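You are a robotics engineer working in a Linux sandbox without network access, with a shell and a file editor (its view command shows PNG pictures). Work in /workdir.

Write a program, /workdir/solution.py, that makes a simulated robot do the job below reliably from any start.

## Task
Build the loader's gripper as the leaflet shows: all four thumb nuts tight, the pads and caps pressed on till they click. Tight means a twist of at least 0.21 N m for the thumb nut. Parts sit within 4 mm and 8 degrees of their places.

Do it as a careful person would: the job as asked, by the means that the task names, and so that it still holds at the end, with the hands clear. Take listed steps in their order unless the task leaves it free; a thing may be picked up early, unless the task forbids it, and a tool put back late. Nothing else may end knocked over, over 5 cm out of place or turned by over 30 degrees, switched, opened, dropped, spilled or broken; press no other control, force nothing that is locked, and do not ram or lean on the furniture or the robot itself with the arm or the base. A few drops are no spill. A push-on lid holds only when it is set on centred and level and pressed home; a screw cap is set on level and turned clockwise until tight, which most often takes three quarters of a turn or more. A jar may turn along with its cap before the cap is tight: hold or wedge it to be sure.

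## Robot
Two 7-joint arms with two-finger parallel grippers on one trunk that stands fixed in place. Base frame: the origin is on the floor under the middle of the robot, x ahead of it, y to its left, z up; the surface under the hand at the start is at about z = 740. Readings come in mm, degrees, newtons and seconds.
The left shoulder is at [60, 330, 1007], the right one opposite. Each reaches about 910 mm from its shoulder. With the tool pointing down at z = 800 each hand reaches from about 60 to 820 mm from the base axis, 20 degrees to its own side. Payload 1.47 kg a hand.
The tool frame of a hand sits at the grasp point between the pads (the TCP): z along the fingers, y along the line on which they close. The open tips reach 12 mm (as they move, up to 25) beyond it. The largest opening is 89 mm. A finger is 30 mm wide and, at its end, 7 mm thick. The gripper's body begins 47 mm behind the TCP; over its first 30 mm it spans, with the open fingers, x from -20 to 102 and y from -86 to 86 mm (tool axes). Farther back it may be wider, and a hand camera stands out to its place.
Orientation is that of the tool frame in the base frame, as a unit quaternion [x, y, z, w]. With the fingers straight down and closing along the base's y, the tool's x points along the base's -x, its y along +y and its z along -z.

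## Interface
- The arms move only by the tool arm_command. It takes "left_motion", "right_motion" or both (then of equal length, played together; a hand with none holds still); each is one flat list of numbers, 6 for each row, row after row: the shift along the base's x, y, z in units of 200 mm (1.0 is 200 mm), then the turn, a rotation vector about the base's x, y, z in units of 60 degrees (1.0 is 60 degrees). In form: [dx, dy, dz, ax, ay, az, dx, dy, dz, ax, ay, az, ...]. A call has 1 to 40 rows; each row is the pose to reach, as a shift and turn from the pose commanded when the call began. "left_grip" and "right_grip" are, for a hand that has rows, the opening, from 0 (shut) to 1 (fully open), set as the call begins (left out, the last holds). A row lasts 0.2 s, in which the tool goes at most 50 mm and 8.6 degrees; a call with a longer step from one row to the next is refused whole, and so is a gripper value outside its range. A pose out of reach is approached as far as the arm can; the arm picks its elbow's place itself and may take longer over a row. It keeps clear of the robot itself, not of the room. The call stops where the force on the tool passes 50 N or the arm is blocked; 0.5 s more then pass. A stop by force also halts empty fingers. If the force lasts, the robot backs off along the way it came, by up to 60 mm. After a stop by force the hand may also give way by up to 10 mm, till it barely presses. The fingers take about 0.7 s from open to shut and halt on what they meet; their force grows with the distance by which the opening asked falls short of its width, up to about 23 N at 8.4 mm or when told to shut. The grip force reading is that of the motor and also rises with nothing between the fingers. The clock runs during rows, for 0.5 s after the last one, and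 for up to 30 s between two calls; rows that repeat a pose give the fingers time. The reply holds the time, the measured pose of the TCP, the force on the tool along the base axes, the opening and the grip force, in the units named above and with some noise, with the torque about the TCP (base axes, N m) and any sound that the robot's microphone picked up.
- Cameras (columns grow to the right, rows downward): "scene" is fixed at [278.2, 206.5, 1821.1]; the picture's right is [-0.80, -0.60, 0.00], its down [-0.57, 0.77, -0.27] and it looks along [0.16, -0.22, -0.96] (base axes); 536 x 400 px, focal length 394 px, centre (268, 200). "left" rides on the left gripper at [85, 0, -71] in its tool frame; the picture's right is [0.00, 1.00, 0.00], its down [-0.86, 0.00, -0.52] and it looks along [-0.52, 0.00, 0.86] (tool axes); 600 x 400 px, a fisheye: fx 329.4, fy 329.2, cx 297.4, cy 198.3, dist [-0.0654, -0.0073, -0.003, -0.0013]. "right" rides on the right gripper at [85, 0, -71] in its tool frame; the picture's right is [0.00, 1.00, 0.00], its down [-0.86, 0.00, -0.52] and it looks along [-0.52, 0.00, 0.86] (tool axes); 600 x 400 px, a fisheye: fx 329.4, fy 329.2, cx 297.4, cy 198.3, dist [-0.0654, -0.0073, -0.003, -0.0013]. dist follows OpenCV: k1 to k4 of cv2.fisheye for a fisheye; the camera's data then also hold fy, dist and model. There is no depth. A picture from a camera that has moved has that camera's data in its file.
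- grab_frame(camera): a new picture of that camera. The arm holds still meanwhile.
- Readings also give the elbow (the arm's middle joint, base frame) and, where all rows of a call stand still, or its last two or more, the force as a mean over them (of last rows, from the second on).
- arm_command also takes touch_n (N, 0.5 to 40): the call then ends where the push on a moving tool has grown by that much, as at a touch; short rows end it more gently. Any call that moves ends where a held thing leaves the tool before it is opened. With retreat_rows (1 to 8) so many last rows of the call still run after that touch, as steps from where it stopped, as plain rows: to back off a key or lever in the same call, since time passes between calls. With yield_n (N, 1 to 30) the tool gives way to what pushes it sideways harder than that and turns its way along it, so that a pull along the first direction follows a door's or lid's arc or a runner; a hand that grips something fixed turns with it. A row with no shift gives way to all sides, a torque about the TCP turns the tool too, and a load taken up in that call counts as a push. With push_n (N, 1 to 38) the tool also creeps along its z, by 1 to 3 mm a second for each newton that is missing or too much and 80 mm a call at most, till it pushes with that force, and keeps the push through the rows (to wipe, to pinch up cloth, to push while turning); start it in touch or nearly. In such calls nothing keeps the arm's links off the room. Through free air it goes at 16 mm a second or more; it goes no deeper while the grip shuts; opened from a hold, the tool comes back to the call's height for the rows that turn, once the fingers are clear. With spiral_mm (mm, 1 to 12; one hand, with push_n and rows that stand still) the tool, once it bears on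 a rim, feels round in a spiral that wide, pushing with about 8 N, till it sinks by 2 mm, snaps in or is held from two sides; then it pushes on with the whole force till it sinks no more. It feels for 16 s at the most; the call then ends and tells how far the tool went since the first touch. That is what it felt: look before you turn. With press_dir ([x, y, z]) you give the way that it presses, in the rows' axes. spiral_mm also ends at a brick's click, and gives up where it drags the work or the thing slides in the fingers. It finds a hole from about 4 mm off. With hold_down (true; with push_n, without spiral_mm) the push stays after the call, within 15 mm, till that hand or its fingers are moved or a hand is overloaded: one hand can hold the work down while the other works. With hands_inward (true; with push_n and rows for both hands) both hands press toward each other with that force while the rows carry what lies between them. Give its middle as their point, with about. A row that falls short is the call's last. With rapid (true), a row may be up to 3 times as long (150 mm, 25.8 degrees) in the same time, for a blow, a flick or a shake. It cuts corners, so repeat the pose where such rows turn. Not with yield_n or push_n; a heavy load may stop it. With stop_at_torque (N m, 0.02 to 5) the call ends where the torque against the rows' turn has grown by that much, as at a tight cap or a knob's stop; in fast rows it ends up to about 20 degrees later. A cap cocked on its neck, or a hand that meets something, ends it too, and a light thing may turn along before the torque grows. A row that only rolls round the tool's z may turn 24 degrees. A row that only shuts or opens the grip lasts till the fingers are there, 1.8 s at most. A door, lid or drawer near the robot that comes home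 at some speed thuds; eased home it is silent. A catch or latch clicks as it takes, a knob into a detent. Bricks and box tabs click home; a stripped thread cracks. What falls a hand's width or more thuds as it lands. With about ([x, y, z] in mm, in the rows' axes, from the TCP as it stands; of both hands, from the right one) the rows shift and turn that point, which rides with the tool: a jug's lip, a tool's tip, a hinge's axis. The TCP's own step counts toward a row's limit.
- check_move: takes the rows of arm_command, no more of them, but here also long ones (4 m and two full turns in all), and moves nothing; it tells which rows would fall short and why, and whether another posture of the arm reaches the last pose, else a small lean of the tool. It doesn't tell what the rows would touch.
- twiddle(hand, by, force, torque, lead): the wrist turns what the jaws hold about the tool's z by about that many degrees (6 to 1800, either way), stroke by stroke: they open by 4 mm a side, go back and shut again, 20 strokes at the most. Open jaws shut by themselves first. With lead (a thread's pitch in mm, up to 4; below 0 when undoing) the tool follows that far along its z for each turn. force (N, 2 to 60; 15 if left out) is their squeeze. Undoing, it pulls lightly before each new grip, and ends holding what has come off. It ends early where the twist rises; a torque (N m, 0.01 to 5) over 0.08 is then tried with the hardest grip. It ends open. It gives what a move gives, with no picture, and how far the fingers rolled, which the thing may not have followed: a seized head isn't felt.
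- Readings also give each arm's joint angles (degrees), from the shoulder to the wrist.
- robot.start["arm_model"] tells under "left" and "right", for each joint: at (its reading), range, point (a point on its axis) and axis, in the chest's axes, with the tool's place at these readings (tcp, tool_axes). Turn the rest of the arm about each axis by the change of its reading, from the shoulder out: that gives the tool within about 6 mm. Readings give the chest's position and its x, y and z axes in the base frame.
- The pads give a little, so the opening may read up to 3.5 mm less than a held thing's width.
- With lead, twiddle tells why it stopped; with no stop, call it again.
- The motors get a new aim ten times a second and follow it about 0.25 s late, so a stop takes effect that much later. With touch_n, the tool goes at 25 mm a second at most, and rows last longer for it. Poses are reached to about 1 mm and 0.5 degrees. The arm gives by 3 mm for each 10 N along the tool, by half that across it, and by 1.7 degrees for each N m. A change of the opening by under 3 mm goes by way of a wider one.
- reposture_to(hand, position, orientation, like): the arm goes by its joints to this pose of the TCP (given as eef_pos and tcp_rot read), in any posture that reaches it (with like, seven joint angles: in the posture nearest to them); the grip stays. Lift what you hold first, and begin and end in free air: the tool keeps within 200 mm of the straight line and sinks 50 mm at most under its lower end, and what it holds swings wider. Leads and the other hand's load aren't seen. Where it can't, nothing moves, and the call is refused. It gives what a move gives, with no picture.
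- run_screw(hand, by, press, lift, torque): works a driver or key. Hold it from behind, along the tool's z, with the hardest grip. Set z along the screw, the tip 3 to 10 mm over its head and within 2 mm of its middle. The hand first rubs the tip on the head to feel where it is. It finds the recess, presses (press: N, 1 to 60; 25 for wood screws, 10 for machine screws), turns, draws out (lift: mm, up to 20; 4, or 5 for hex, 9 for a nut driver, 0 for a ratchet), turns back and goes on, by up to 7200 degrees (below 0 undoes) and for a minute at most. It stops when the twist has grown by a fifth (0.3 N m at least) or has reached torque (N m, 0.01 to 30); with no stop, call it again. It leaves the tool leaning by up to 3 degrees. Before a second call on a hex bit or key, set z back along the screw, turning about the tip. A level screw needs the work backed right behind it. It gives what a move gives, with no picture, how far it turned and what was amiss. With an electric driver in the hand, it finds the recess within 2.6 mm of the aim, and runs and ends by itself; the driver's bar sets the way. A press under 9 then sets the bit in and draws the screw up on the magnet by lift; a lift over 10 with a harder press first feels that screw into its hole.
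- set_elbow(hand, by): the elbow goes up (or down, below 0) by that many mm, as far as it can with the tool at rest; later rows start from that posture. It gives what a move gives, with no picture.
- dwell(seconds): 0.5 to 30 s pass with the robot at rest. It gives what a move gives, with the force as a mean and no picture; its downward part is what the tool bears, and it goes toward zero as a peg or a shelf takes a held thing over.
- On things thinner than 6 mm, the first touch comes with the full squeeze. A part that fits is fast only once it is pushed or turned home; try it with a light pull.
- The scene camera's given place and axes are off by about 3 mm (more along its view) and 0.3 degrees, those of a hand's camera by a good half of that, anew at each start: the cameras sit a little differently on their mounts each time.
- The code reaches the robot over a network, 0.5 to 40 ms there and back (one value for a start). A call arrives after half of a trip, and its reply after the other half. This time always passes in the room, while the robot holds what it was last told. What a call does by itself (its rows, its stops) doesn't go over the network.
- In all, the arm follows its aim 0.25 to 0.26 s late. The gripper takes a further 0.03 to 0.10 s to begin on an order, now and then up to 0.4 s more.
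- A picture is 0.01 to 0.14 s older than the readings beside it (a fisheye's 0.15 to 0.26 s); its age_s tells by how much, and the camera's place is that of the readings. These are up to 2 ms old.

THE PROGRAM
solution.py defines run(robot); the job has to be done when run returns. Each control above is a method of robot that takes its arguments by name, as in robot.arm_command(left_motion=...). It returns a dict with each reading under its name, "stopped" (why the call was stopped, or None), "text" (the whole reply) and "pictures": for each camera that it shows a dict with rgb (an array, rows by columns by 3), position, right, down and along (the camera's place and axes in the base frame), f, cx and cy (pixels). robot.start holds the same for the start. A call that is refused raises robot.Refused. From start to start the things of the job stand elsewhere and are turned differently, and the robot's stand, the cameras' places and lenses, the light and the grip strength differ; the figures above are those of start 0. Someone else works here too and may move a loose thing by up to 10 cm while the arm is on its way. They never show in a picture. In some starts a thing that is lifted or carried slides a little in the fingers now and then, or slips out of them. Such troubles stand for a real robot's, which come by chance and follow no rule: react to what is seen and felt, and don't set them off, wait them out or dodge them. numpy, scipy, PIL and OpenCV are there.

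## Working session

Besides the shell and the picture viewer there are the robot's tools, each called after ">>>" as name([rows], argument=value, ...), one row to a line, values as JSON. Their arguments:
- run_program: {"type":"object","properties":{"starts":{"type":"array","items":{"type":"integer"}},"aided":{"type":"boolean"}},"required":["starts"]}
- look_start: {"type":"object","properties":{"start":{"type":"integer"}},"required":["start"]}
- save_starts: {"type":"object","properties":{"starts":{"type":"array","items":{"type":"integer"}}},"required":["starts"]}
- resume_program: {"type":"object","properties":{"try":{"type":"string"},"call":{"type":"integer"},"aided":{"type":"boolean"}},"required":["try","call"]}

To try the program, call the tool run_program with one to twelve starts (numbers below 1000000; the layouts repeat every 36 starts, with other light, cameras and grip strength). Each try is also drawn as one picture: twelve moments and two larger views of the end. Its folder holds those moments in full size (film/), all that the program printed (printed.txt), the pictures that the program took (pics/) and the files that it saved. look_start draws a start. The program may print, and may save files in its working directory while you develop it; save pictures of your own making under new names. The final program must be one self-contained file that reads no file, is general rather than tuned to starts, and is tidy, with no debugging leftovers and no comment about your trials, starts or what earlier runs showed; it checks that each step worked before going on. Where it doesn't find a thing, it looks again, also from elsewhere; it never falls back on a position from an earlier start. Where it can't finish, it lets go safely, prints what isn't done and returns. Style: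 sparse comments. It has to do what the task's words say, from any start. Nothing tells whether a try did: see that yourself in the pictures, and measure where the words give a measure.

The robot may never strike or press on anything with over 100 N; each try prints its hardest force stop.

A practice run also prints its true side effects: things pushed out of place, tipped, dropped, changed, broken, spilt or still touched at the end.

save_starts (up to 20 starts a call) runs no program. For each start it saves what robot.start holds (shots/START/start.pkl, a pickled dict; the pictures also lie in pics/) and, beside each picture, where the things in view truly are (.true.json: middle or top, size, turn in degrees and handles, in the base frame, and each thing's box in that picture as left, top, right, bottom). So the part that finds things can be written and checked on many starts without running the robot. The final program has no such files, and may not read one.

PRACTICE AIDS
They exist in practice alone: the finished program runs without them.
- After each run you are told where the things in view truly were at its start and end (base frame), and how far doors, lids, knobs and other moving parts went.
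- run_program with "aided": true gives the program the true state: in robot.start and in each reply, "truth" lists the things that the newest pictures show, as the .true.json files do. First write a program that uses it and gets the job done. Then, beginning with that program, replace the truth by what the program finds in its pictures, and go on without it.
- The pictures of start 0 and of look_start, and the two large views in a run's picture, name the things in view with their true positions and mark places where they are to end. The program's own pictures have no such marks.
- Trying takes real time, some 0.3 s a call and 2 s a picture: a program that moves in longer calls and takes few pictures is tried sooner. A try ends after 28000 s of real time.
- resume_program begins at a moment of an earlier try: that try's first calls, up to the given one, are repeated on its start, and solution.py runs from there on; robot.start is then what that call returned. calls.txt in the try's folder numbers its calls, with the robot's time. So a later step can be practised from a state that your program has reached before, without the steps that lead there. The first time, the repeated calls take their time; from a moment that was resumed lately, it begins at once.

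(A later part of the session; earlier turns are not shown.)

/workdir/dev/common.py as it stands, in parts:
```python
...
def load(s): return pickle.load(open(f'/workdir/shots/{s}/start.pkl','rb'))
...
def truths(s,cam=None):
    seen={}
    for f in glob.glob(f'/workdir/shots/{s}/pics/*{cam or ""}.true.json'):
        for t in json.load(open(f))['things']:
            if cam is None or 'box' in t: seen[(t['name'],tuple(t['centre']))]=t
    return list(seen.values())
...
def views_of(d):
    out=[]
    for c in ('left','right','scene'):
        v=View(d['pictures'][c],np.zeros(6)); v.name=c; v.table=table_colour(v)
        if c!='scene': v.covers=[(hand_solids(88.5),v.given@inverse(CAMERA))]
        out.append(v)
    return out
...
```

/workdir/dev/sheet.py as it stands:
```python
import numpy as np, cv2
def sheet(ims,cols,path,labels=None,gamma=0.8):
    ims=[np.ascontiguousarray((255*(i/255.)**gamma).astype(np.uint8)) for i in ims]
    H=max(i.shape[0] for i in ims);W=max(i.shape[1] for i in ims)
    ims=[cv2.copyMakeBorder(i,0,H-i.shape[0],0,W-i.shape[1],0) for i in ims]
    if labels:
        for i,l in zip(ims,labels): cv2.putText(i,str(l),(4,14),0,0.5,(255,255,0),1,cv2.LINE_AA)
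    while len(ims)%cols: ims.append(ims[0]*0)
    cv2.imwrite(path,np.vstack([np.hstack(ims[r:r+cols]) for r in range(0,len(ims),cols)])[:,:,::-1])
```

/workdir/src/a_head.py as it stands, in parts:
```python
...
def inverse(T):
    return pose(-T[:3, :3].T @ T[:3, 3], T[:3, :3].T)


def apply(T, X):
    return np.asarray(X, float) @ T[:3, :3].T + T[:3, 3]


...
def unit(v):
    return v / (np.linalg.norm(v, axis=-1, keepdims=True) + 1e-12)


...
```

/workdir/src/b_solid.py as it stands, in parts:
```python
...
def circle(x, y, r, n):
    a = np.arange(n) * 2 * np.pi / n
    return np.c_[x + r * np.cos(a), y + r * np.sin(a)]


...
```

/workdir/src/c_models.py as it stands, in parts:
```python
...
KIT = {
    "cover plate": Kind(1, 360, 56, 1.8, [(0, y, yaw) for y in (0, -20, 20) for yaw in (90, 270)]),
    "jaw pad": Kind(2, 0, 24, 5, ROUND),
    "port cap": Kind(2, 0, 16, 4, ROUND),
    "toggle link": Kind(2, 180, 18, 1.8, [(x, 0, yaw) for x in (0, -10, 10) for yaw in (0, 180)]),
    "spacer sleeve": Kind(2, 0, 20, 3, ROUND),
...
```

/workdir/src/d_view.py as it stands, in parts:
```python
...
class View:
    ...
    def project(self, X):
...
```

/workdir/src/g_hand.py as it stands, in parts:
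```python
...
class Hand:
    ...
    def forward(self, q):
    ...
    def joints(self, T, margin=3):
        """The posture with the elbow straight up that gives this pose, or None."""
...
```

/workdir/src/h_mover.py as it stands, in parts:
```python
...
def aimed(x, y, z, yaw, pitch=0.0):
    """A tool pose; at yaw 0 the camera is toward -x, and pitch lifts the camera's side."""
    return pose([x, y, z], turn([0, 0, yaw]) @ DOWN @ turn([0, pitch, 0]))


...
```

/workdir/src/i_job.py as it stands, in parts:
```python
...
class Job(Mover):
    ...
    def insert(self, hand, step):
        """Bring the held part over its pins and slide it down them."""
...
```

View /workdir/runs/012_start0/film.png

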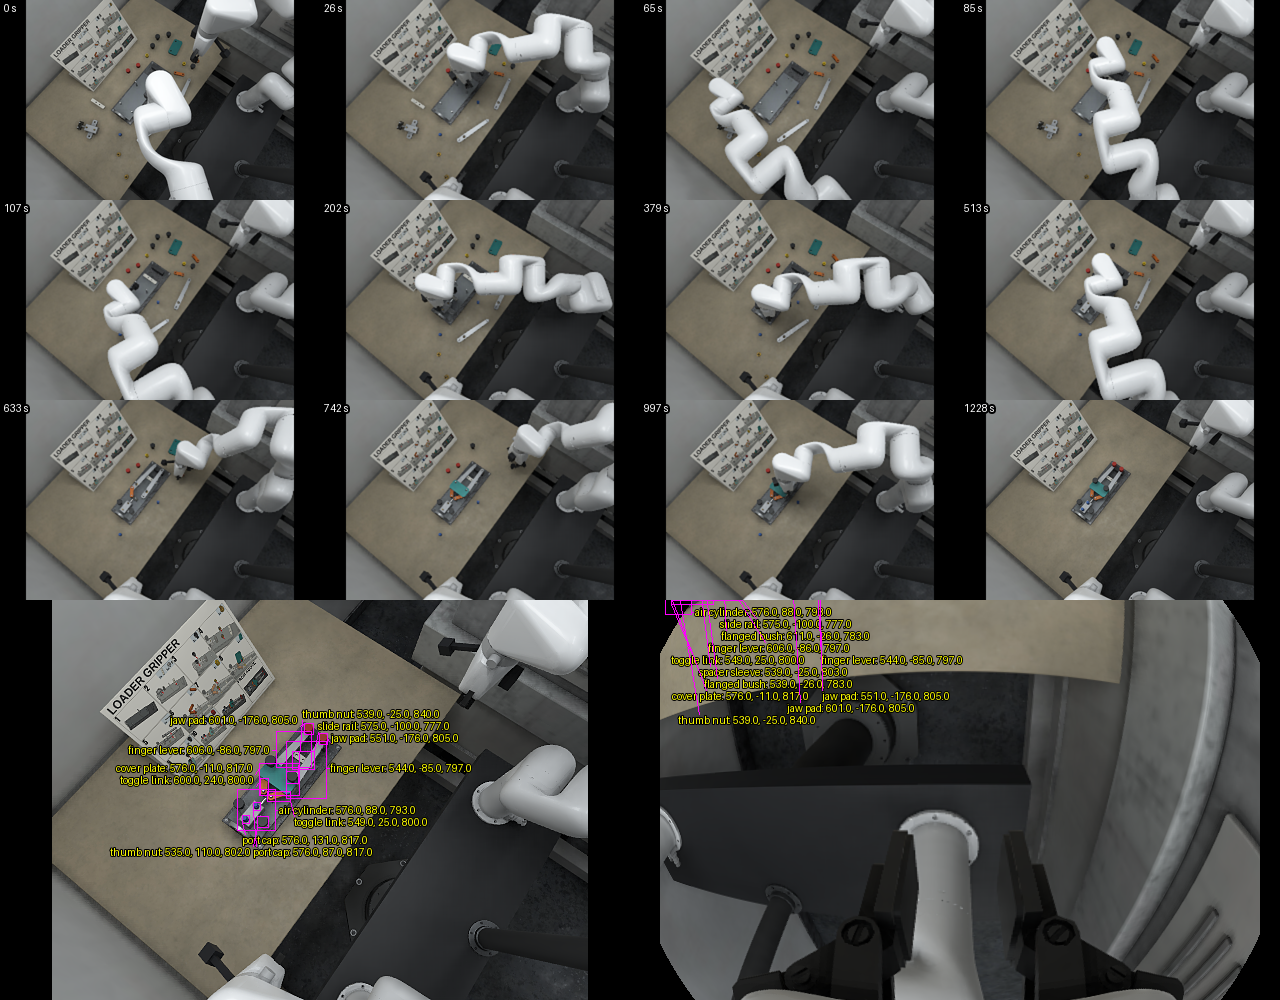

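```bash
cd /workdir && sed -n 1,75p runs/012_start0/log.txt | cut -c1-220
```

```text
base [574.7, -24.73, 740.0] -89.82
  #1 t=7.3 r repo {} -> [290.4, -359.9, 1060.4] F [0.5, -0.2, -0.3] M [-0.04, 0.0, -0.01] w 88.4 j3/7 [-0.2, -7.0]  
  #2 t=8.9 l repo {} -> [575.0, 25.2, 889.8] F [0.0, -0.4, -0.3] M [-0.03, -0.01, -0.03] w 88.8 j3/7 [-1.0, -135.5]  
  #3 look left [574.13, 25.68, 889.66]
  #4 t=12.1 l repo {} -> [574.5, 25.2, 889.8] F [-0.5, 0.0, -0.1] M [0.0, -0.01, 0.02] w 88.8 j3/7 [0.4, -44.8]  
  #5 look left [574.51, 25.09, 890.13]
  #6 t=15.2 l repo {} -> [574.2, 25.1, 889.9] F [-0.1, -0.2, -0.1] M [0.0, 0.0, 0.01] w 88.8 j3/7 [-1.3, 44.5]  
  #7 look left [574.22, 25.29, 890.04]
  #8 t=18.3 l repo {} -> [574.2, 25.2, 889.7] F [0.4, 0.1, 0.4] M [0.02, 0.02, 0.0] w 88.8 j3/7 [-2.6, 134.1]  
  #9 look left [574.16, 25.45, 889.94]
  #10 t=22.5 l repo {} -> [290.1, 359.4, 1059.9] F [0.4, 1.0, -0.6] M [-0.01, 0.0, 0.01] w 88.8 j3/7 [-0.1, -7.2]  
  #11 t=26.2 r repo {} -> [574.3, -44.5, 890.0] F [-0.3, -0.9, 0.3] M [0.02, -0.03, 0.0] w 88.4 j3/7 [-0.2, 134.7]  
  #12 look right [574.11, -44.84, 889.54]
  #13 t=29.3 r repo {} -> [574.6, -44.9, 889.9] F [0.2, 0.6, 0.3] M [-0.04, -0.02, -0.01] w 88.4 j3/7 [0.5, 45.2]  
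  #14 look right [574.79, -45.08, 889.45]
  #15 t=32.4 r repo {} -> [574.7, -44.8, 889.8] F [0.5, -0.2, 0.0] M [-0.03, 0.01, 0.0] w 88.4 j3/7 [1.9, -44.3]  
  #16 look right [574.8, -44.74, 889.55]
  #17 t=35.6 r repo {} -> [575.3, -44.9, 890.0] F [-0.4, 0.7, 0.0] M [0.02, 0.0, 0.04] w 88.4 j3/7 [-0.7, -135.4]  
  #18 look right [574.92, -45.06, 889.69]
calibrated [0.16, -0.23, -0.2, 0.26, 0.26, -1.18, -0.19, -0.06, 0.06, -0.19, 0.2, 0.85, 0.04, 0.1, 0.01] 0.41
base [574.86, -24.96, 740.0] -90.02
new cover plate [585.24, -366.66, 740.0] 11.17 0.89 0.98
new jaw pad [715.28, -71.63, 740.0] 0.0 0.86 0.99
new jaw pad [690.16, -134.9, 740.0] 0.0 0.7 1.0
new port cap [516.46, 241.39, 740.0] 0.0 0.71 0.9
new port cap [460.9, -23.32, 740.0] 0.0 0.7 0.77
new toggle link [465.72, -236.16, 740.0] 22.19 0.91 0.87
new toggle link [445.04, -377.02, 740.0] 161.22 0.81 0.86
new spacer sleeve [479.0, -304.81, 740.0] 0.0 0.96 0.98
new flanged bush [355.27, 385.87, 740.0] 0.0 0.85 0.74
new flanged bush [457.11, 324.45, 740.0] 0.0 0.84 0.75
new finger lever [368.28, -90.08, 740.0] -79.19 0.97 0.89
new finger lever [407.14, 173.98, 740.0] -108.55 0.93 0.69
new slide rail [726.96, 183.08, 740.0] 3.69 0.84 0.88
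new thumb nut [663.39, -403.67, 740.0] 0.0 0.76 0.97
new thumb nut [425.87, -315.24, 740.0] 0.0 0.75 0.94
new thumb nut [694.77, -282.14, 740.0] 0.0 0.74 0.96
new thumb nut [707.89, -349.74, 740.0] 0.0 0.74 0.94
new spacer sleeve [688.45, -217.44, 740.0] 0.0 0.94 0.91
new air cylinder [656.15, 309.16, 740.0] 20.25 0.78 0.78
== 18 slide rail
  #19 t=52.1 l arm_ {'left_grip': 0.38, 'left_motion': ([0.0, 0.0, 0.0, 0.0, 0.0, 0.0], 1)} -> [290.1, 359.5, 1060.0] F [-1.1, 0.4, 0.2] M [0.03, 0.05, -0.03] w 33.9 j3/7 [-0.1, -7.1]  
  #20 t=55.5 r repo {} -> [289.3, -359.8, 1059.3] F [0.0, -0.5, -0.7] M [0.03, 0.03, 0.01] w 88.4 j3/7 [-0.2, -7.1]  
  #21 t=59.5 l repo {} -> [726.8, 182.3, 827.7] F [-0.3, -0.1, -0.1] M [0.03, -0.02, 0.0] w 33.9 j3/7 [-0.4, -164.0]  
  #22 look left [726.77, 182.97, 827.74]
pre slide rail [727.15, 183.48, 740.0] [0.06, 0.36, 0.0] 3.36
  #23 t=61.7 l arm_ {'left_motion': ([0.1, 0.4, -16.0, 0.0, 0.0, -0.1], 1)} -> [726.3, 183.6, 812.2] F [-0.4, -0.1, 0.2] M [0.0, -0.02, -0.02] w 33.9 j3/7 [-0.1, -164.0]  
  #24 t=64.0 l arm_ {'touch_n': 4, 'left_motion': ([0.0, 0.0, -44.2, 0.0, 0.0, 0.0], 9)} -> [727.6, 183.3, 767.2] F [0.2, -0.8, -0.1] M [0.03, 0.0, -0.02] w 33.9 j3/7 [0.3, -163.8]  
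  #25 t=65.2 l arm_ {'left_grip': 0.0, 'left_motion': ([0.0, 0.0, 0.0, 0.0, 0.0, 0.0], 1)} -> [727.5, 183.3, 767.0] F [0.4, 0.1, 0.8] M [0.0, 0.01, -0.01] w 17.8 j3/7 [0.3, -163.8]  
  #26 look left [727.52, 183.84, 767.3]
hold [-0.12, 0.08, 27.3] [0.0, 0.0, 27.1] [0.17, -0.0, 0.11] 0.78
  #27 t=68.1 l arm_ {'left_motion': ([0.0, 0.0, 119.2, 0.0, 0.0, 0.0], 4)} -> [727.6, 182.4, 886.1] F [0.5, 0.8, 0.3] M [-0.02, 0.01, 0.01] w 17.8 j3/7 [1.5, -163.4]  
  #28 t=72.8 l repo {} -> [575.4, -99.0, 886.4] F [-0.4, 0.3, -0.3] M [-0.02, 0.01, 0.0] w 17.8 j3/7 [-0.6, 39.8]  
  #29 t=73.8 l arm_ {'left_motion': ([0.0, 0.0, -60.0, 0.0, 0.0, 0.0], 2)} -> [574.6, -97.9, 827.5] F [0.0, 0.5, 0.4] M [-0.02, 0.01, 0.03] w 17.8 j3/7 [-0.5, 39.7]  
  #30 look left [574.47, -97.37, 827.2]
in hand [-0.15, 0.02, 0.0] [-0.0, -0.02, -0.01] 0.92
in hand [-0.28, 0.02, 0.15] [-0.02, -0.2, -0.01] 0.93
  #31 t=75.8 l arm_ {'left_motion': ([0.1, 0.0, -15.0, 0.0, -0.0, -0.0], 4)} -> [575.3, -98.9, 811.8] F [0.4, -0.8, 0.2] M [0.0, -0.02, 0.01] w 17.8 j3/7 [-0.5, 39.8]  
  #32 t=79.7 l arm_ {'touch_n': 8, 'left_motion': ([0.0, 0.0, -18.0, 0.0, 0.0, 0.0], 16)} -> [574.3, -99.8, 798.9] F [0.1, 0.8, 1.9] M [-0.01, 0.03, 0.01] w 17.8 j3/7 [-0.4, 39.9] stopped in row 16 (left hand): the force
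SEAT slide rail -0.4
  #33 t=80.7 l arm_ {'left_grip': 0.29, 'left_motion': ([0.0, 0.0, 0.0, 0.0, 0.0, 0.0], 1)} -> [574.3, -99.8, 798.7] F [0.7, -0.7, 0.2] M [0.01, -0.01, 0.0] w 25.8 j3/7 [-0.4, 39.9]  
  #34 t=81.6 l arm_ {'left_motion': ([0.0, 0.0, 40.0, 0.0, 0.0, 0.0], 2)} -> [574.8, -98.5, 838.4] F [0.1, 0.6, -0.5] M [0.02, 0.0, 0.01] w 25.8 j3/7 [-0.4, 39.8]  
  #35 look left [575.06, -98.44, 839.11]
done slide rail [74.46, -0.09, 32.0] -90.0 0.89
== 35 air cylinder
  #36 t=83.8 l arm_ {'left_grip': 0.58, 'left_motion': ([0.0, 0.0, 0.0, 0.0, 0.0, 0.0], 1)} -> [575.0, -98.8, 838.7] F [-0.1, -0.1, 0.2] M [0.03, 0.05, 0.03] w 52.0 j3/7 [-0.4, 39.8]  
  #37 t=85.4 l arm_ {'left_motion': ([0.0, 0.0, 27.7, 0.0, 0.0, 0.0], 1)} -> [574.4, -98.2, 866.2] F [0.6, 0.3, 0.1] M [0.02, 0.0, -0.01] w 52.0 j3/7 [-0.4, 39.8]  
  #38 t=86.9 l repo {} -> [665.5, 313.6, 865.6] F [0.3, 0.2, 0.4] M [0.0, 0.01, -0.02] w 52.0 j3/7 [-0.3, 20.9]  
  #39 t=88.6 l arm_ {'left_motion': ([0.0, 0.0, -40.0, 0.0, 0.0, 0.0], 2)} -> [665.5, 314.0, 826.5] F [0.6, -0.8, 1.2] M [0.0, 0.0, 0.0] w 52.0 j3/7 [-0.4, 20.9]  
  #40 look left [665.78, 314.29, 826.57]
pre air cylinder [656.6, 309.7, 740.0] [0.18, 0.13, 0.0] 19.65
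  #41 t=90.6 l arm_ {'left_motion': ([0.2, 0.1, -16.0, 0.0, 0.0, -0.0], 1)} -> [665.7, 313.3, 810.3] F [0.5, 1.0, 0.9] M [0.02, 0.0, 0.02] w 52.0 j3/7 [-0.4, 21.0]  
  #42 t=92.5 l arm_ {'touch_n': 4, 'left_motion': ([0.0, 0.0, -32.0, 0.0, 0.0, -0.0], 7)} -> [665.8, 312.8, 778.9] F [-0.6, 0.3, 0.3] M [0.01, 0.02, 0.0] w 52.0 j3/7 [-0.4, 21.0]  
  #43 t=93.5 l arm_ {'left_grip': 0.0, 'left_motion': ([0.0, 0.0, 0.0, 0.0, 0.0, 0.0], 1)} -> [665.9, 312.7, 778.9] F [0.4, -0.4, -0.2] M [0.09, 0.04, 0.03] w 35.9 j3/7 [-0.4, 20.9]  
  #44 look left [665.88, 313.16, 779.18]
```

```bash
cd /workdir/dev && cat > /tmp/a.py <<'E'
import sys; sys.path.insert(0,'/workdir/dev')
from common import *
R=[];L=[]
for s in range(20):
    base,leaf,parts=pickle.load(open(f'/tmp/bench{s}.pkl','rb'))
    for t in truths(s):
        if t['name'] in KIT:
            p=apply(inverse(base),t['centre'])
            if p[0]>420: R.append((round(p[0]),round(p[1]),s,round(base[0,3]),round(base[1,3]),t['name'][-5:]))
            if p[0]<-420: L.append((round(p[0]),round(p[1]),s,round(base[0,3]),round(base[1,3]),t['name'][-5:]))
print(sorted(R,reverse=True)); print(sorted(L))
print([(s,*pickle.load(open(f'/tmp/bench{s}.pkl','rb'))[0][:2,3].round().astype(int).tolist()) for s in range(20)])
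E
python3 /tmp/a.py; cd ..; for d in runs/012* runs/013* runs/014*; do echo -n "$d picks $(grep -c '^hold' $d/log.txt) drops $(grep -c 'left the tool' $d/log.txt) gone $(grep -c '^gone' $d/log.txt); "; done; echo; grep -h -B3 '^gone' runs/012*/log.txt runs/013*/log.txt | grep -v '#' | cut -c1-120
```

```text
[(509, -92, 9, 628, 23, 'leeve'), (500, -176, 11, 573, -27, 'w pad'), (498, -144, 10, 574, -26, 'leeve'), (489, -112, 6, 625, 24, ' link'), (467, -152, 19, 626, 23, 'b nut'), (464, -77, 14, 677, -27, 'leeve'), (461, -197, 13, 525, -77, 'leeve'), (458, 176, 1, 573, -27, 'b nut'), (456, 100, 17, 527, -75, 'w pad'), (456, -85, 4, 522, -76, 'leeve'), (454, 4, 19, 626, 23, 'leeve'), (443, 80, 15, 574, -27, 'b nut'), (442, -7, 12, 524, -76, 'b nut'), (440, -4, 2, 622, -27, 'leeve'), (436, 15, 9, 628, 23, 'b nut'), (435, -42, 17, 527, -75, 'plate'), (432, -105, 3, 526, 26, 'w pad'), (429, 191, 6, 625, 24, 'plate'), (427, -24, 10, 574, -26, 'b nut'), (422, -207, 14, 677, -27, 'w pad')]
[(-498, -47, 19, 626, 23, ' rail'), (-460, -68, 15, 574, -27, ' rail'), (-454, -18, 4, 522, -76, 't cap'), (-449, -175, 13, 525, -77, ' bush'), (-445, 43, 4, 522, -76, ' bush'), (-435, -48, 18, 675, -26, 'inder'), (-432, -137, 11, 573, -27, 'inder'), (-424, 10, 6, 625, 24, 't cap'), (-423, -93, 2, 622, -27, 'inder'), (-423, -93, 6, 625, 24, ' bush')]
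[(0, 575, -25), (1, 573, -27), (2, 622, -27), (3, 526, 26), (4, 522, -76), (5, 623, -76), (6, 625, 24), (7, 574, -23), (8, 472, 73), (9, 628, 23), (10, 574, -26), (11, 573, -27), (12, 524, -76), (13, 525, -77), (14, 677, -27), (15, 574, -27), (16, 526, 25), (17, 527, -75), (18, 675, -26), (19, 626, 23)]
runs/012_start0 picks 19 drops 0 gone 1; runs/013_start2 picks 17 drops 2 gone 0; runs/013_start4 picks 20 drops 0 gone 0; runs/013_start5 picks 14 drops 0 gone 0; runs/013_start6 picks 24 drops 0 gone 0; runs/014_start0 picks 17 drops 0 gone 1; runs/014_start1 picks 11 drops 0 gone 0; runs/014_start10 picks 14 drops 1 gone 0; runs/014_start11 picks 10 drops 0 gone 1; runs/014_start12 picks 17 drops 0 gone 0; runs/014_start13 picks 18 drops 2 gone 0; runs/014_start2 picks 16 drops 0 gone 0; runs/014_start3 picks 16 drops 0 gone 1; runs/014_start5 picks 10 drops 0 gone 0; runs/014_start7 picks 19 drops 0 gone 0; runs/014_start8 picks 0 drops 0 gone 0; runs/014_start9 picks 7 drops 0 gone 1; 
gone port cap [516.69, 241.63, 740.0]
```

```bash
cd /workdir && cat > /tmp/b.py <<'E'
import re,glob,ast,numpy as np
rows=[]
for f in sorted(glob.glob('/workdir/runs/014*/log.txt')):
    last={}
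    for l in open(f):
        m=re.match(r"\s+#(\d+) t=(\S+) (\w) (\w+) (\{.*?\}) -> (\[.*?\]) .* j3/7 (\[.*?\])",l)
        if not m: continue
        h=m[3]; j=ast.literal_eval(m[7]); a=ast.literal_eval(m[5]); p=ast.literal_eval(m[6])
        mo=[v for k,v in a.items() if k.endswith('motion')]
        if mo and h in last and np.hypot(*mo[0][0][:2])>60:
            rows.append((round(j[1]-last[h][1]),round(mo[0][0][5]),round(j[0]-last[h][0]),h,round(mo[0][0][0]),round(mo[0][0][1])))
        last[h]=j
rows.sort(key=lambda r:abs(r[0]))
print(len(rows)); print('dj7,yaw,dj3,h,dx,dy'); print([r for r in rows if abs(r[0])<12][:40])
A=np.array([[r[0],r[1],r[2]*(1 if r[3]=='l' else -1),r[4],r[5],1 if r[3]=='l' else -1] for r in rows],float)
for h in (1,-1):
    B=A[A[:,5]==h]; c,res,*_=np.linalg.lstsq(B[:,[1,3,4]],B[:,2]*h,rcond=None); print(h,c,np.sqrt(res/len(B)))
E
python3 /tmp/b.py
```

```text
156
dj7,yaw,dj3,h,dx,dy
[(-2, 56, 16, 'r', 159, 327), (2, -3, -1, 'r', 81, 23), (3, -6, -7, 'r', 166, 64), (-3, -16, 5, 'l', -52, -104), (-3, 7, 2, 'r', 186, 108), (3, -45, 19, 'l', 109, -339), (3, -9, -5, 'r', 224, 129), (3, 8, 5, 'r', 155, 147), (-4, 18, 5, 'r', -9, 104), (4, 31, 12, 'r', 226, 345), (-4, 35, 13, 'r', 38, 298), (4, -45, 19, 'l', 67, -388), (5, -45, 17, 'l', 255, -411), (-5, 53, 20, 'r', 130, 412), (5, 30, 15, 'r', 65, 370), (6, 8, -1, 'l', 91, -102), (6, 30, 12, 'r', -128, 290), (6, 0, 1, 'r', -167, -25), (-7, 20, 6, 'r', -150, 56), (8, 50, 26, 'r', 173, 430), (-8, 53, 15, 'r', -119, 509), (9, -42, 18, 'l', 218, -422), (-9, 30, -12, 'l', 269, 256), (-10, 7, 0, 'r', 197, 82), (10, -19, 13, 'l', 61, -178), (-11, -60, 16, 'l', 3, -458), (11, 3, -1, 'l', 190, -209), (-11, 27, 4, 'r', -6, 84)]
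1 [-0.14018685 -0.01007204 -0.02415083] [4.87571442]
-1 [0.11518664 0.00733724 0.02381987] [6.5919612]
```

```bash
cd /workdir && ls runs/015_start8/pics runs/014_start9/film; grep -n '^choose\|TROUBLE\|^hold' runs/014_start9/log.txt runs/014_start11/log.txt runs/014_start10/log.txt | grep -v hold | cut -c1-150 | head -30; grep -h '^pre' runs/014_start9/log.txt runs/014_start11/log.txt runs/014_start10/log.txt | awk '{print $2,$3,$4,$5}' | awk -F'[][,]' '$3<-430' ; cd dev; python3 - <<'E'
import cv2,glob,numpy as np
f=sorted(glob.glob('/workdir/runs/015_start8/pics/*.png'))
print(f)
ims=[cv2.imread(x) for x in f if 'left' in x and '000' not in x][:3]+[cv2.resize(cv2.imread(x),(600,400)) for x in f if 'scene' in x][-1:]
cv2.imwrite('/workdir/v/a.png',np.vstack([np.hstack(ims[:2]),np.hstack(ims[2:4])]))
E
```

```text
runs/014_start9/film:
00_0s.png
01_27s.png
02_64s.png
03_85s.png
04_112s.png
05_146s.png
06_182s.png
07_232s.png
08_293s.png
09_365s.png
10_435s.png
11_530s.png

runs/015_start8/pics:
000_left.json
000_left.png
000_right.json
000_right.png
000_scene.json
000_scene.png
002_left.json
002_left.png
006_left.json
006_left.png
007_scene.json
007_scene.png
runs/014_start9/log.txt:42:choose slide rail [518.58, 161.39, 740.0] left True 0.55 34 tilt 0.0
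runs/014_start9/log.txt:122:TROUBLE the port cap isn't where it was
runs/014_start9/log.txt:138:TROUBLE the fingers met something beside the spacer sleeve
runs/014_start10/log.txt:42:choose slide rail [570.29, 358.34, 740.0] left True -0.19 34 tilt 0.0
runs/014_start10/log.txt:67:choose air cylinder [696.51, 281.52, 740.0] left True 0.09 52 tilt 0.0
spacer sleeve [536.2, -485.62,
thumb nut [540.98, -529.29,
spacer sleeve [426.42, -523.68,
['/workdir/runs/015_start8/pics/000_left.png', '/workdir/runs/015_start8/pics/000_right.png', '/workdir/runs/015_start8/pics/000_scene.png', '/workdir/runs/015_start8/pics/002_left.png', '/workdir/runs/015_start8/pics/006_left.png', '/workdir/runs/015_start8/pics/007_scene.png']Traceback (most recent call last):
  File "<stdin>", line 5, in <module>
    return _nx.concatenate(arrs, 0, dtype=dtype, casting=casting)
           ~~~~~~~~~~~~~~~^^^^^^^^^^^^^^^^^^^^^^^^^^^^^^^^^^^^^^^
ValueError: all the input array dimensions except for the concatenation axis must match exactly, but along dimension 1, the array at index 0 has size 1200 and the array at index 1 has size 600
```

View /workdir/v/a.png

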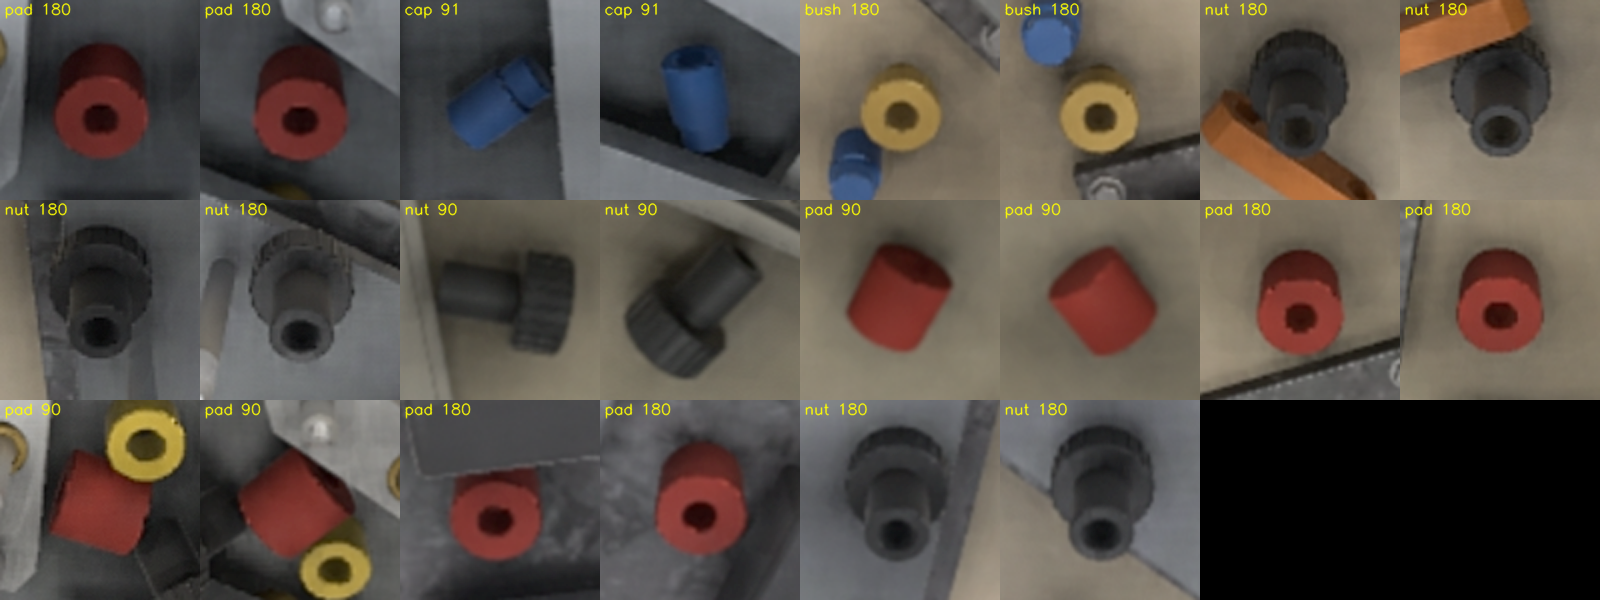

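```bash
cd /workdir && sed -n 128,139p runs/014_start9/log.txt | cut -c1-260; for r in 10 11; do grep -A4 '^pre .*\(-529.29\|-523.68\)' runs/014_start$r/log.txt | cut -c1-230; done; cd dev; python3 - <<'E'
from common import *
ims=[]
for s in (9,8,13,14):
    d=load(s); v=views_of(d)[2]; base=pickle.load(open(f'/tmp/bench{s}.pkl','rb'))[0]
    im=cv2.resize(v.rgb,None,fx=1.5,fy=1.5,interpolation=cv2.INTER_CUBIC)
    im=(255*(im/255.)**.7).astype(np.uint8)
    for z,col in ((0,(0,255,0)),(250,(255,0,0))):
        P=v.project(apply(base,[[575,y,z] for y in range(-600,401,100)]))*1.5
        for p in P: cv2.circle(im,(int(p[0]),int(p[1])),2,col,-1)
    ims.append(im[:420,300:])
cv2.imwrite('/workdir/v/a.png',np.vstack([np.hstack(ims[:2]),np.hstack(ims[2:])])[:,:,::-1])
E
```

```text
  #88 t=192.4 r repo {} -> [664.0, 69.7, 905.6] F [0.1, -0.1, -0.3] M [-0.04, 0.01, 0.02] w 88.8 j3/7 [1.2, -12.7]  
  #89 look right [664.63, 69.23, 905.01]
  #90 t=195.6 r repo {} -> [586.6, 68.8, 904.9] F [0.4, -0.6, -0.4] M [-0.02, 0.0, 0.0] w 88.8 j3/7 [0.7, -103.8]  
  #91 look right [587.08, 69.03, 904.71]
  #92 t=197.4 r arm_ {'right_grip': 0.4, 'right_motion': ([0.0, 0.0, 0.0, 0.0, 0.0, 0.0], 1)} -> [586.7, 68.9, 904.9] F [0.4, -0.7, -0.5] M [-0.02, 0.01, 0.01] w 35.5 j3/7 [0.7, -103.7]  
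  #93 t=199.5 r repo {} -> [536.9, -486.0, 827.8] F [0.3, -0.1, -0.3] M [-0.01, 0.03, 0.0] w 35.5 j3/7 [-0.3, -108.3]  
  #94 look right [538.28, -485.69, 827.1]
pre spacer sleeve [536.2, -485.62, 740.0] [-1.23, 0.36, 0.0] 0.0
  #95 t=204.4 r arm_ {'right_motion': ([-1.2, 0.4, -16.0, 0.0, 0.0, -0.0], 1)} -> [537.5, -487.4, 817.5] F [-1.6, 0.9, 9.4] M [-0.52, -0.04, -0.1] w 35.5 j3/7 [-0.7, -107.2]  
  #96 t=205.3 r arm_ {'touch_n': 4, 'right_motion': ([0.0, 0.0, -43.0, 0.0, 0.0, -0.0], 9)} -> [536.9, -485.9, 817.2] F [0.1, 1.0, 0.2] M [-0.03, 0.01, 0.01] w 35.5 j3/7 [-0.5, -107.4] stopped in row 2 (right hand): TOUCH; the commanded pose now lies on the ro
TROUBLE the fingers met something beside the spacer sleeve
  #97 t=209.2 r arm_ {'right_grip': 1.0, 'right_motion': ([0.0, 0.0, 0.0, 0.0, 0.0, 0.0], 1)} -> [536.1, -485.4, 817.3] F [0.1, 1.2, 0.8] M [-0.15, -0.03, -0.05] w 88.9 j3/7 [-0.4, -107.9]  
pre thumb nut [540.98, -529.29, 740.0] [0.01, 0.09, 0.0] 0.0
  #99 t=197.9 r arm_ {'right_motion': ([0.0, 0.1, -16.0, 0.0, 0.0, -0.0], 1)} -> [541.5, -530.3, 810.7] F [-0.1, 0.1, 0.0] M [0.0, -0.01, -0.01] w 43.6 j3/7 [0.3, -112.4]  
  #100 t=199.4 r arm_ {'touch_n': 4, 'right_motion': ([0.0, 0.0, -23.0, 0.0, -0.0, -0.0], 5)} -> [541.2, -529.7, 788.4] F [0.2, 1.2, 0.3] M [-0.01, -0.03, -0.01] w 43.6 j3/7 [0.4, -112.4]  
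  #101 t=200.9 r arm_ {'right_grip': 0.0, 'right_motion': ([0.0, 0.0, 0.0, 0.0, 0.0, 0.0], 1)} -> [541.1, -529.7, 788.4] F [-0.2, 0.4, -0.8] M [0.05, -0.02, 0.03] w 28.0 j3/7 [0.4, -112.4]  
  #102 look right [540.57, -530.31, 787.95]
--
pre spacer sleeve [426.42, -523.68, 740.0] [-0.38, 0.17, 0.0] 0.0
  #390 t=759.5 r arm_ {'right_motion': ([-0.4, 0.2, -15.9, 0.0, 0.0, -0.0], 1)} -> [426.1, -523.5, 811.2] F [-0.2, 0.3, 1.0] M [0.0, 0.0, 0.02] w 35.7 j3/7 [-4.4, -103.6]  
  #391 t=761.8 r arm_ {'touch_n': 4, 'right_motion': ([0.0, 0.0, -43.0, 0.0, 0.0, 0.0], 9)} -> [427.0, -524.0, 768.2] F [0.6, -1.0, 1.2] M [0.0, -0.03, 0.01] w 35.7 j3/7 [-4.0, -104.4]  
  #392 t=762.8 r arm_ {'right_grip': 0.0, 'right_motion': ([0.0, 0.0, 0.0, 0.0, 0.0, 0.0], 1)} -> [427.1, -524.1, 768.2] F [0.5, 0.4, 0.2] M [0.01, 0.03, 0.02] w 19.8 j3/7 [-4.0, -104.4]  
  #393 look right [426.51, -524.51, 767.89]
```

View /workdir/v/a.png

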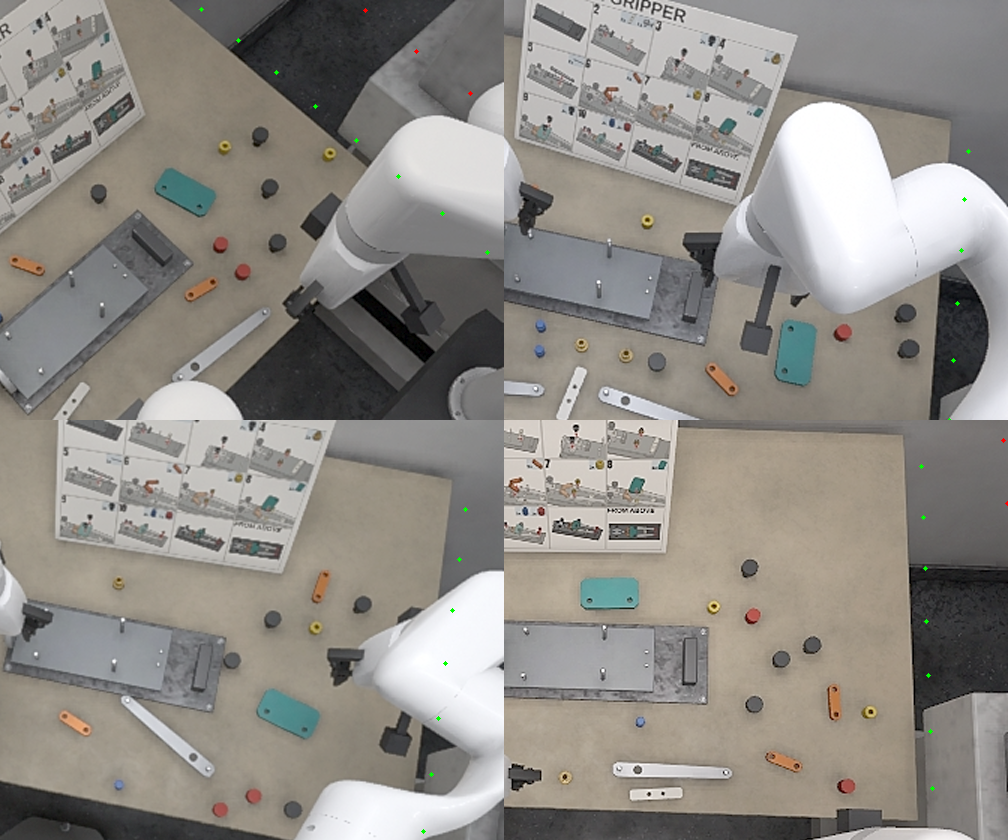

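```bash
cd /workdir/dev && grep '#' ../runs/014_start8/log.txt | cut -c1-300 | head -3; cat > /tmp/a.py <<'E'
import sys; sys.path.insert(0,'/workdir/dev')
from common import *
class R:
    def __init__(s,d): s.start=d
def limbs(h,q):
    _,P,A=h.forward(q)
    return np.array([P[3]+h.side*85*A[3],(P[3]+P[5])/2+h.side*75*unit(A[3]+A[5]),P[5]+h.side*60*A[5]]),np.array([45,40,42])
for s in (8,3,6,9,16,19,4,13):
    d=load(s); base=pickle.load(open(f'/tmp/bench{s}.pkl','rb'))[0]
    for name in ('right','left') if s in(4,13) else ('right',):
        h=Hand(R(d),dict(d),name)
        def ext(q):
            C,r=limbs(h,q); return np.round(-h.side*apply(inverse(base),C)[:,0]+r).astype(int).tolist()
        q1=h.joints(aimed(290,360*h.side,1060,180))
        print(s,name,np.round(h.at).astype(int).tolist(),np.round(q1).astype(int).tolist(),[ext(q) for q in np.linspace(h.at,q1,5)], limbs(h,h.at)[0][:,2].round())
E
python3 /tmp/a.py
```

```text
  #1 t=5.5 r repo {} -> [373.3, -172.5, 1109.3] F [-0.1, 0.3, -0.5] M [-0.02, 0.02, -0.01] w 88.8 j3/7 [-13.6, -117.3] stopped (right hand): the arm was blocked; the commanded pose is now the measured one {'the right forearm leant on something, up to 33 N': '', 'stops so far': 1}
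8 right [54, -20, -16, 112, -5, 87, -141] [-7, -49, 0, 141, 0, 89, -7] [[564, 445, 328], [587, 494, 405], [585, 524, 464], [559, 530, 504], [508, 516, 525]] [1292. 1327. 1361.]
3 right [46, -36, -15, 121, -8, 94, -146] [-7, -49, 0, 141, 0, 89, -7] [[572, 471, 373], [563, 485, 410], [540, 489, 439], [505, 482, 461], [458, 466, 476]] [1262. 1319. 1374.]
6 right [40, -23, -28, 127, -11, 74, -163] [-7, -49, 0, 141, 0, 89, -7] [[544, 485, 428], [545, 501, 459], [531, 503, 477], [501, 491, 482], [457, 465, 475]] [1279. 1278. 1275.]
9 right [56, -20, -17, 112, -6, 87, -140] [-7, -49, 0, 141, 0, 89, -7] [[515, 395, 278], [539, 446, 355], [538, 475, 415], [510, 481, 455], [459, 466, 475]] [1291. 1326. 1360.]
16 right [62, -26, -34, 121, -14, 81, -147] [-7, -49, 0, 141, 0, 89, -7] [[562, 463, 366], [572, 496, 422], [558, 508, 460], [520, 497, 477], [459, 467, 476]] [1269. 1292. 1312.]
19 right [64, -27, -25, 113, -11, 91, -138] [-7, -49, 0, 141, 0, 89, -7] [[547, 427, 310], [562, 469, 377], [552, 489, 427], [516, 486, 458], [456, 463, 473]] [1275. 1325. 1374.]
4 right [47, -17, -10, 111, -3, 85, -142] [-7, -49, 0, 141, 0, 89, -7] [[398, 278, 162], [423, 331, 242], [425, 364, 305], [404, 376, 350], [360, 367, 376]] [1299. 1325. 1350.]
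4 left [22, -26, -6, 118, -3, 88, -163] [-7, -49, 0, 141, 0, 89, -7] [[567, 505, 445], [565, 520, 476], [555, 527, 500], [536, 526, 517], [510, 518, 527]] [1290. 1324. 1359.]
13 right [-64, -18, 44, 112, 13, 82, 157] [-7, -49, 0, 141, 0, 89, -7] [[311, 359, 408], [291, 332, 374], [291, 323, 357], [315, 336, 359], [360, 367, 376]] [1316. 1318. 1323.]
13 left [29, -3, 3, 108, 0, 75, -148] [-7, -49, 0, 141, 0, 89, -7] [[503, 398, 296], [536, 457, 380], [548, 497, 448], [539, 517, 498], [510, 518, 528]] [1303. 1297. 1291.]
```

```bash
cd /workdir/dev && python3 - <<'E'
import pickle,glob,numpy as np
n=0
for f in sorted(glob.glob('/workdir/runs/014*/drops.pkl')):
    D=pickle.load(open(f,'rb')); print(f.split('/')[3],len(D[0]['fitted']),[(d['kind'].split()[1][:4],)+((round(d['truth']['centre'][2]-740),round(d['truth'].get('tilt',0))) if d['truth'] else ()) for d in D])
print(D[0]['truth'])
E
cd ..; git --version 2>/dev/null; mkdir -p old && cp -r src old/src_$(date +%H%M) && cd src && mv i_job.py j_job.py && mv h_mover.py i_mover.py && mv g_hand.py h_hand.py && ls
```

```text
014_start0 8 [('pad', 43, 180), ('nut', 18, 0), ('cap', 40, 91), ('cap', 67, 0), ('slee', 10, 90), ('link', 6, 180), ('link', 9, 90), ('nut',), ('plat', 24, 20)]
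014_start1 0 [('slee', 9, 180), ('pad', 12, 90), ('leve', 52, 75), ('nut',), ('rail', 53, 43), ('nut',), ('leve', 64, 15), ('bush', 11, 0), ('nut',), ('slee', 10, 90), ('cap', -686, 90)]
014_start10 2 [('cap', 8, 90), ('nut', 26, 0), ('link', 6, 0), ('slee', 42, 90), ('bush', 43, 0), ('nut',), ('pad', 19, 180), ('leve', 19, 3), ('bush', 11, 180), ('nut',), ('slee', 9, 180), ('link', 9, 90)]
014_start11 0 [('bush', 11, 180), ('bush', 11, 0), ('link', 9, 90), ('leve', 43, 17), ('nut', 18, 180), ('rail', 5, 180), ('cap', 8, 90), ('nut', 50, 180), ('cyli', 25, 8), ('plat', 14, 20)]
014_start12 6 [('plat', 10, 5), ('leve', 15, 0), ('slee', 42, 90), ('nut',), ('cap', 8, 90), ('link', 38, 0), ('leve', 45, 81), ('nut', 14, 90), ('pad', 12, 90), ('pad', 19, 0), ('cap', 8, 90)]
014_start13 8 [('link', 38, 180), ('slee', 63, 0), ('nut', 18, 0), ('cap', 8, 90), ('cap', 8, 90), ('pad', 67, 35), ('nut',), ('link', 6, 0), ('plat', 5, 0), ('slee', 20, 90)]
014_start2 8 [('pad', 11, 0), ('nut',), ('slee', 42, 90), ('link', 38, 0), ('cap', 8, 90), ('slee', 42, 90), ('pad', 12, 90), ('plat', 5, 0)]
014_start3 6 [('pad', 11, 0), ('cap', 8, 90), ('plat', 5, 180), ('leve', 70, 11), ('slee', 9, 180), ('pad', 12, 90), ('nut',), ('slee', 9, 180), ('link', 6, 180), ('leve', 15, 0)]
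014_start5 1 [('leve', 15, 0), ('slee', 10, 90), ('nut', 18, 180), ('cyli', 21, 0), ('nut',), ('link', 41, 90), ('bush', 11, 90), ('cap', 13, 0), ('cap', 13, 0)]
014_start7 8 [('link', 60, 0), ('slee', 41, 180), ('cap', 45, 0), ('slee', 10, 90), ('pad', 11, 180), ('nut',), ('link', 9, 90), ('plat', 5, 180), ('cap', 67, 0), ('pad', 44, 90), ('nut', 18, 0)]
014_start9 1 [('link', 6, 0), ('pad', 19, 180), ('nut',), ('nut', 50, 180), ('slee', 41, 0), ('leve', 43, 90)]
{'name': 'toggle link', 'centre': [503.0, 42.0, 746.0], 'size': [62.0, 18.0, 12.0], 'yaw': 93.0, 'tilt': 0, 'foot_top_z': [740.0, 752.0]}
a_head.py
b_solid.py
c_models.py
d_view.py
e_find.py
f_bench.py
h_hand.py
i_mover.py
j_job.py
```

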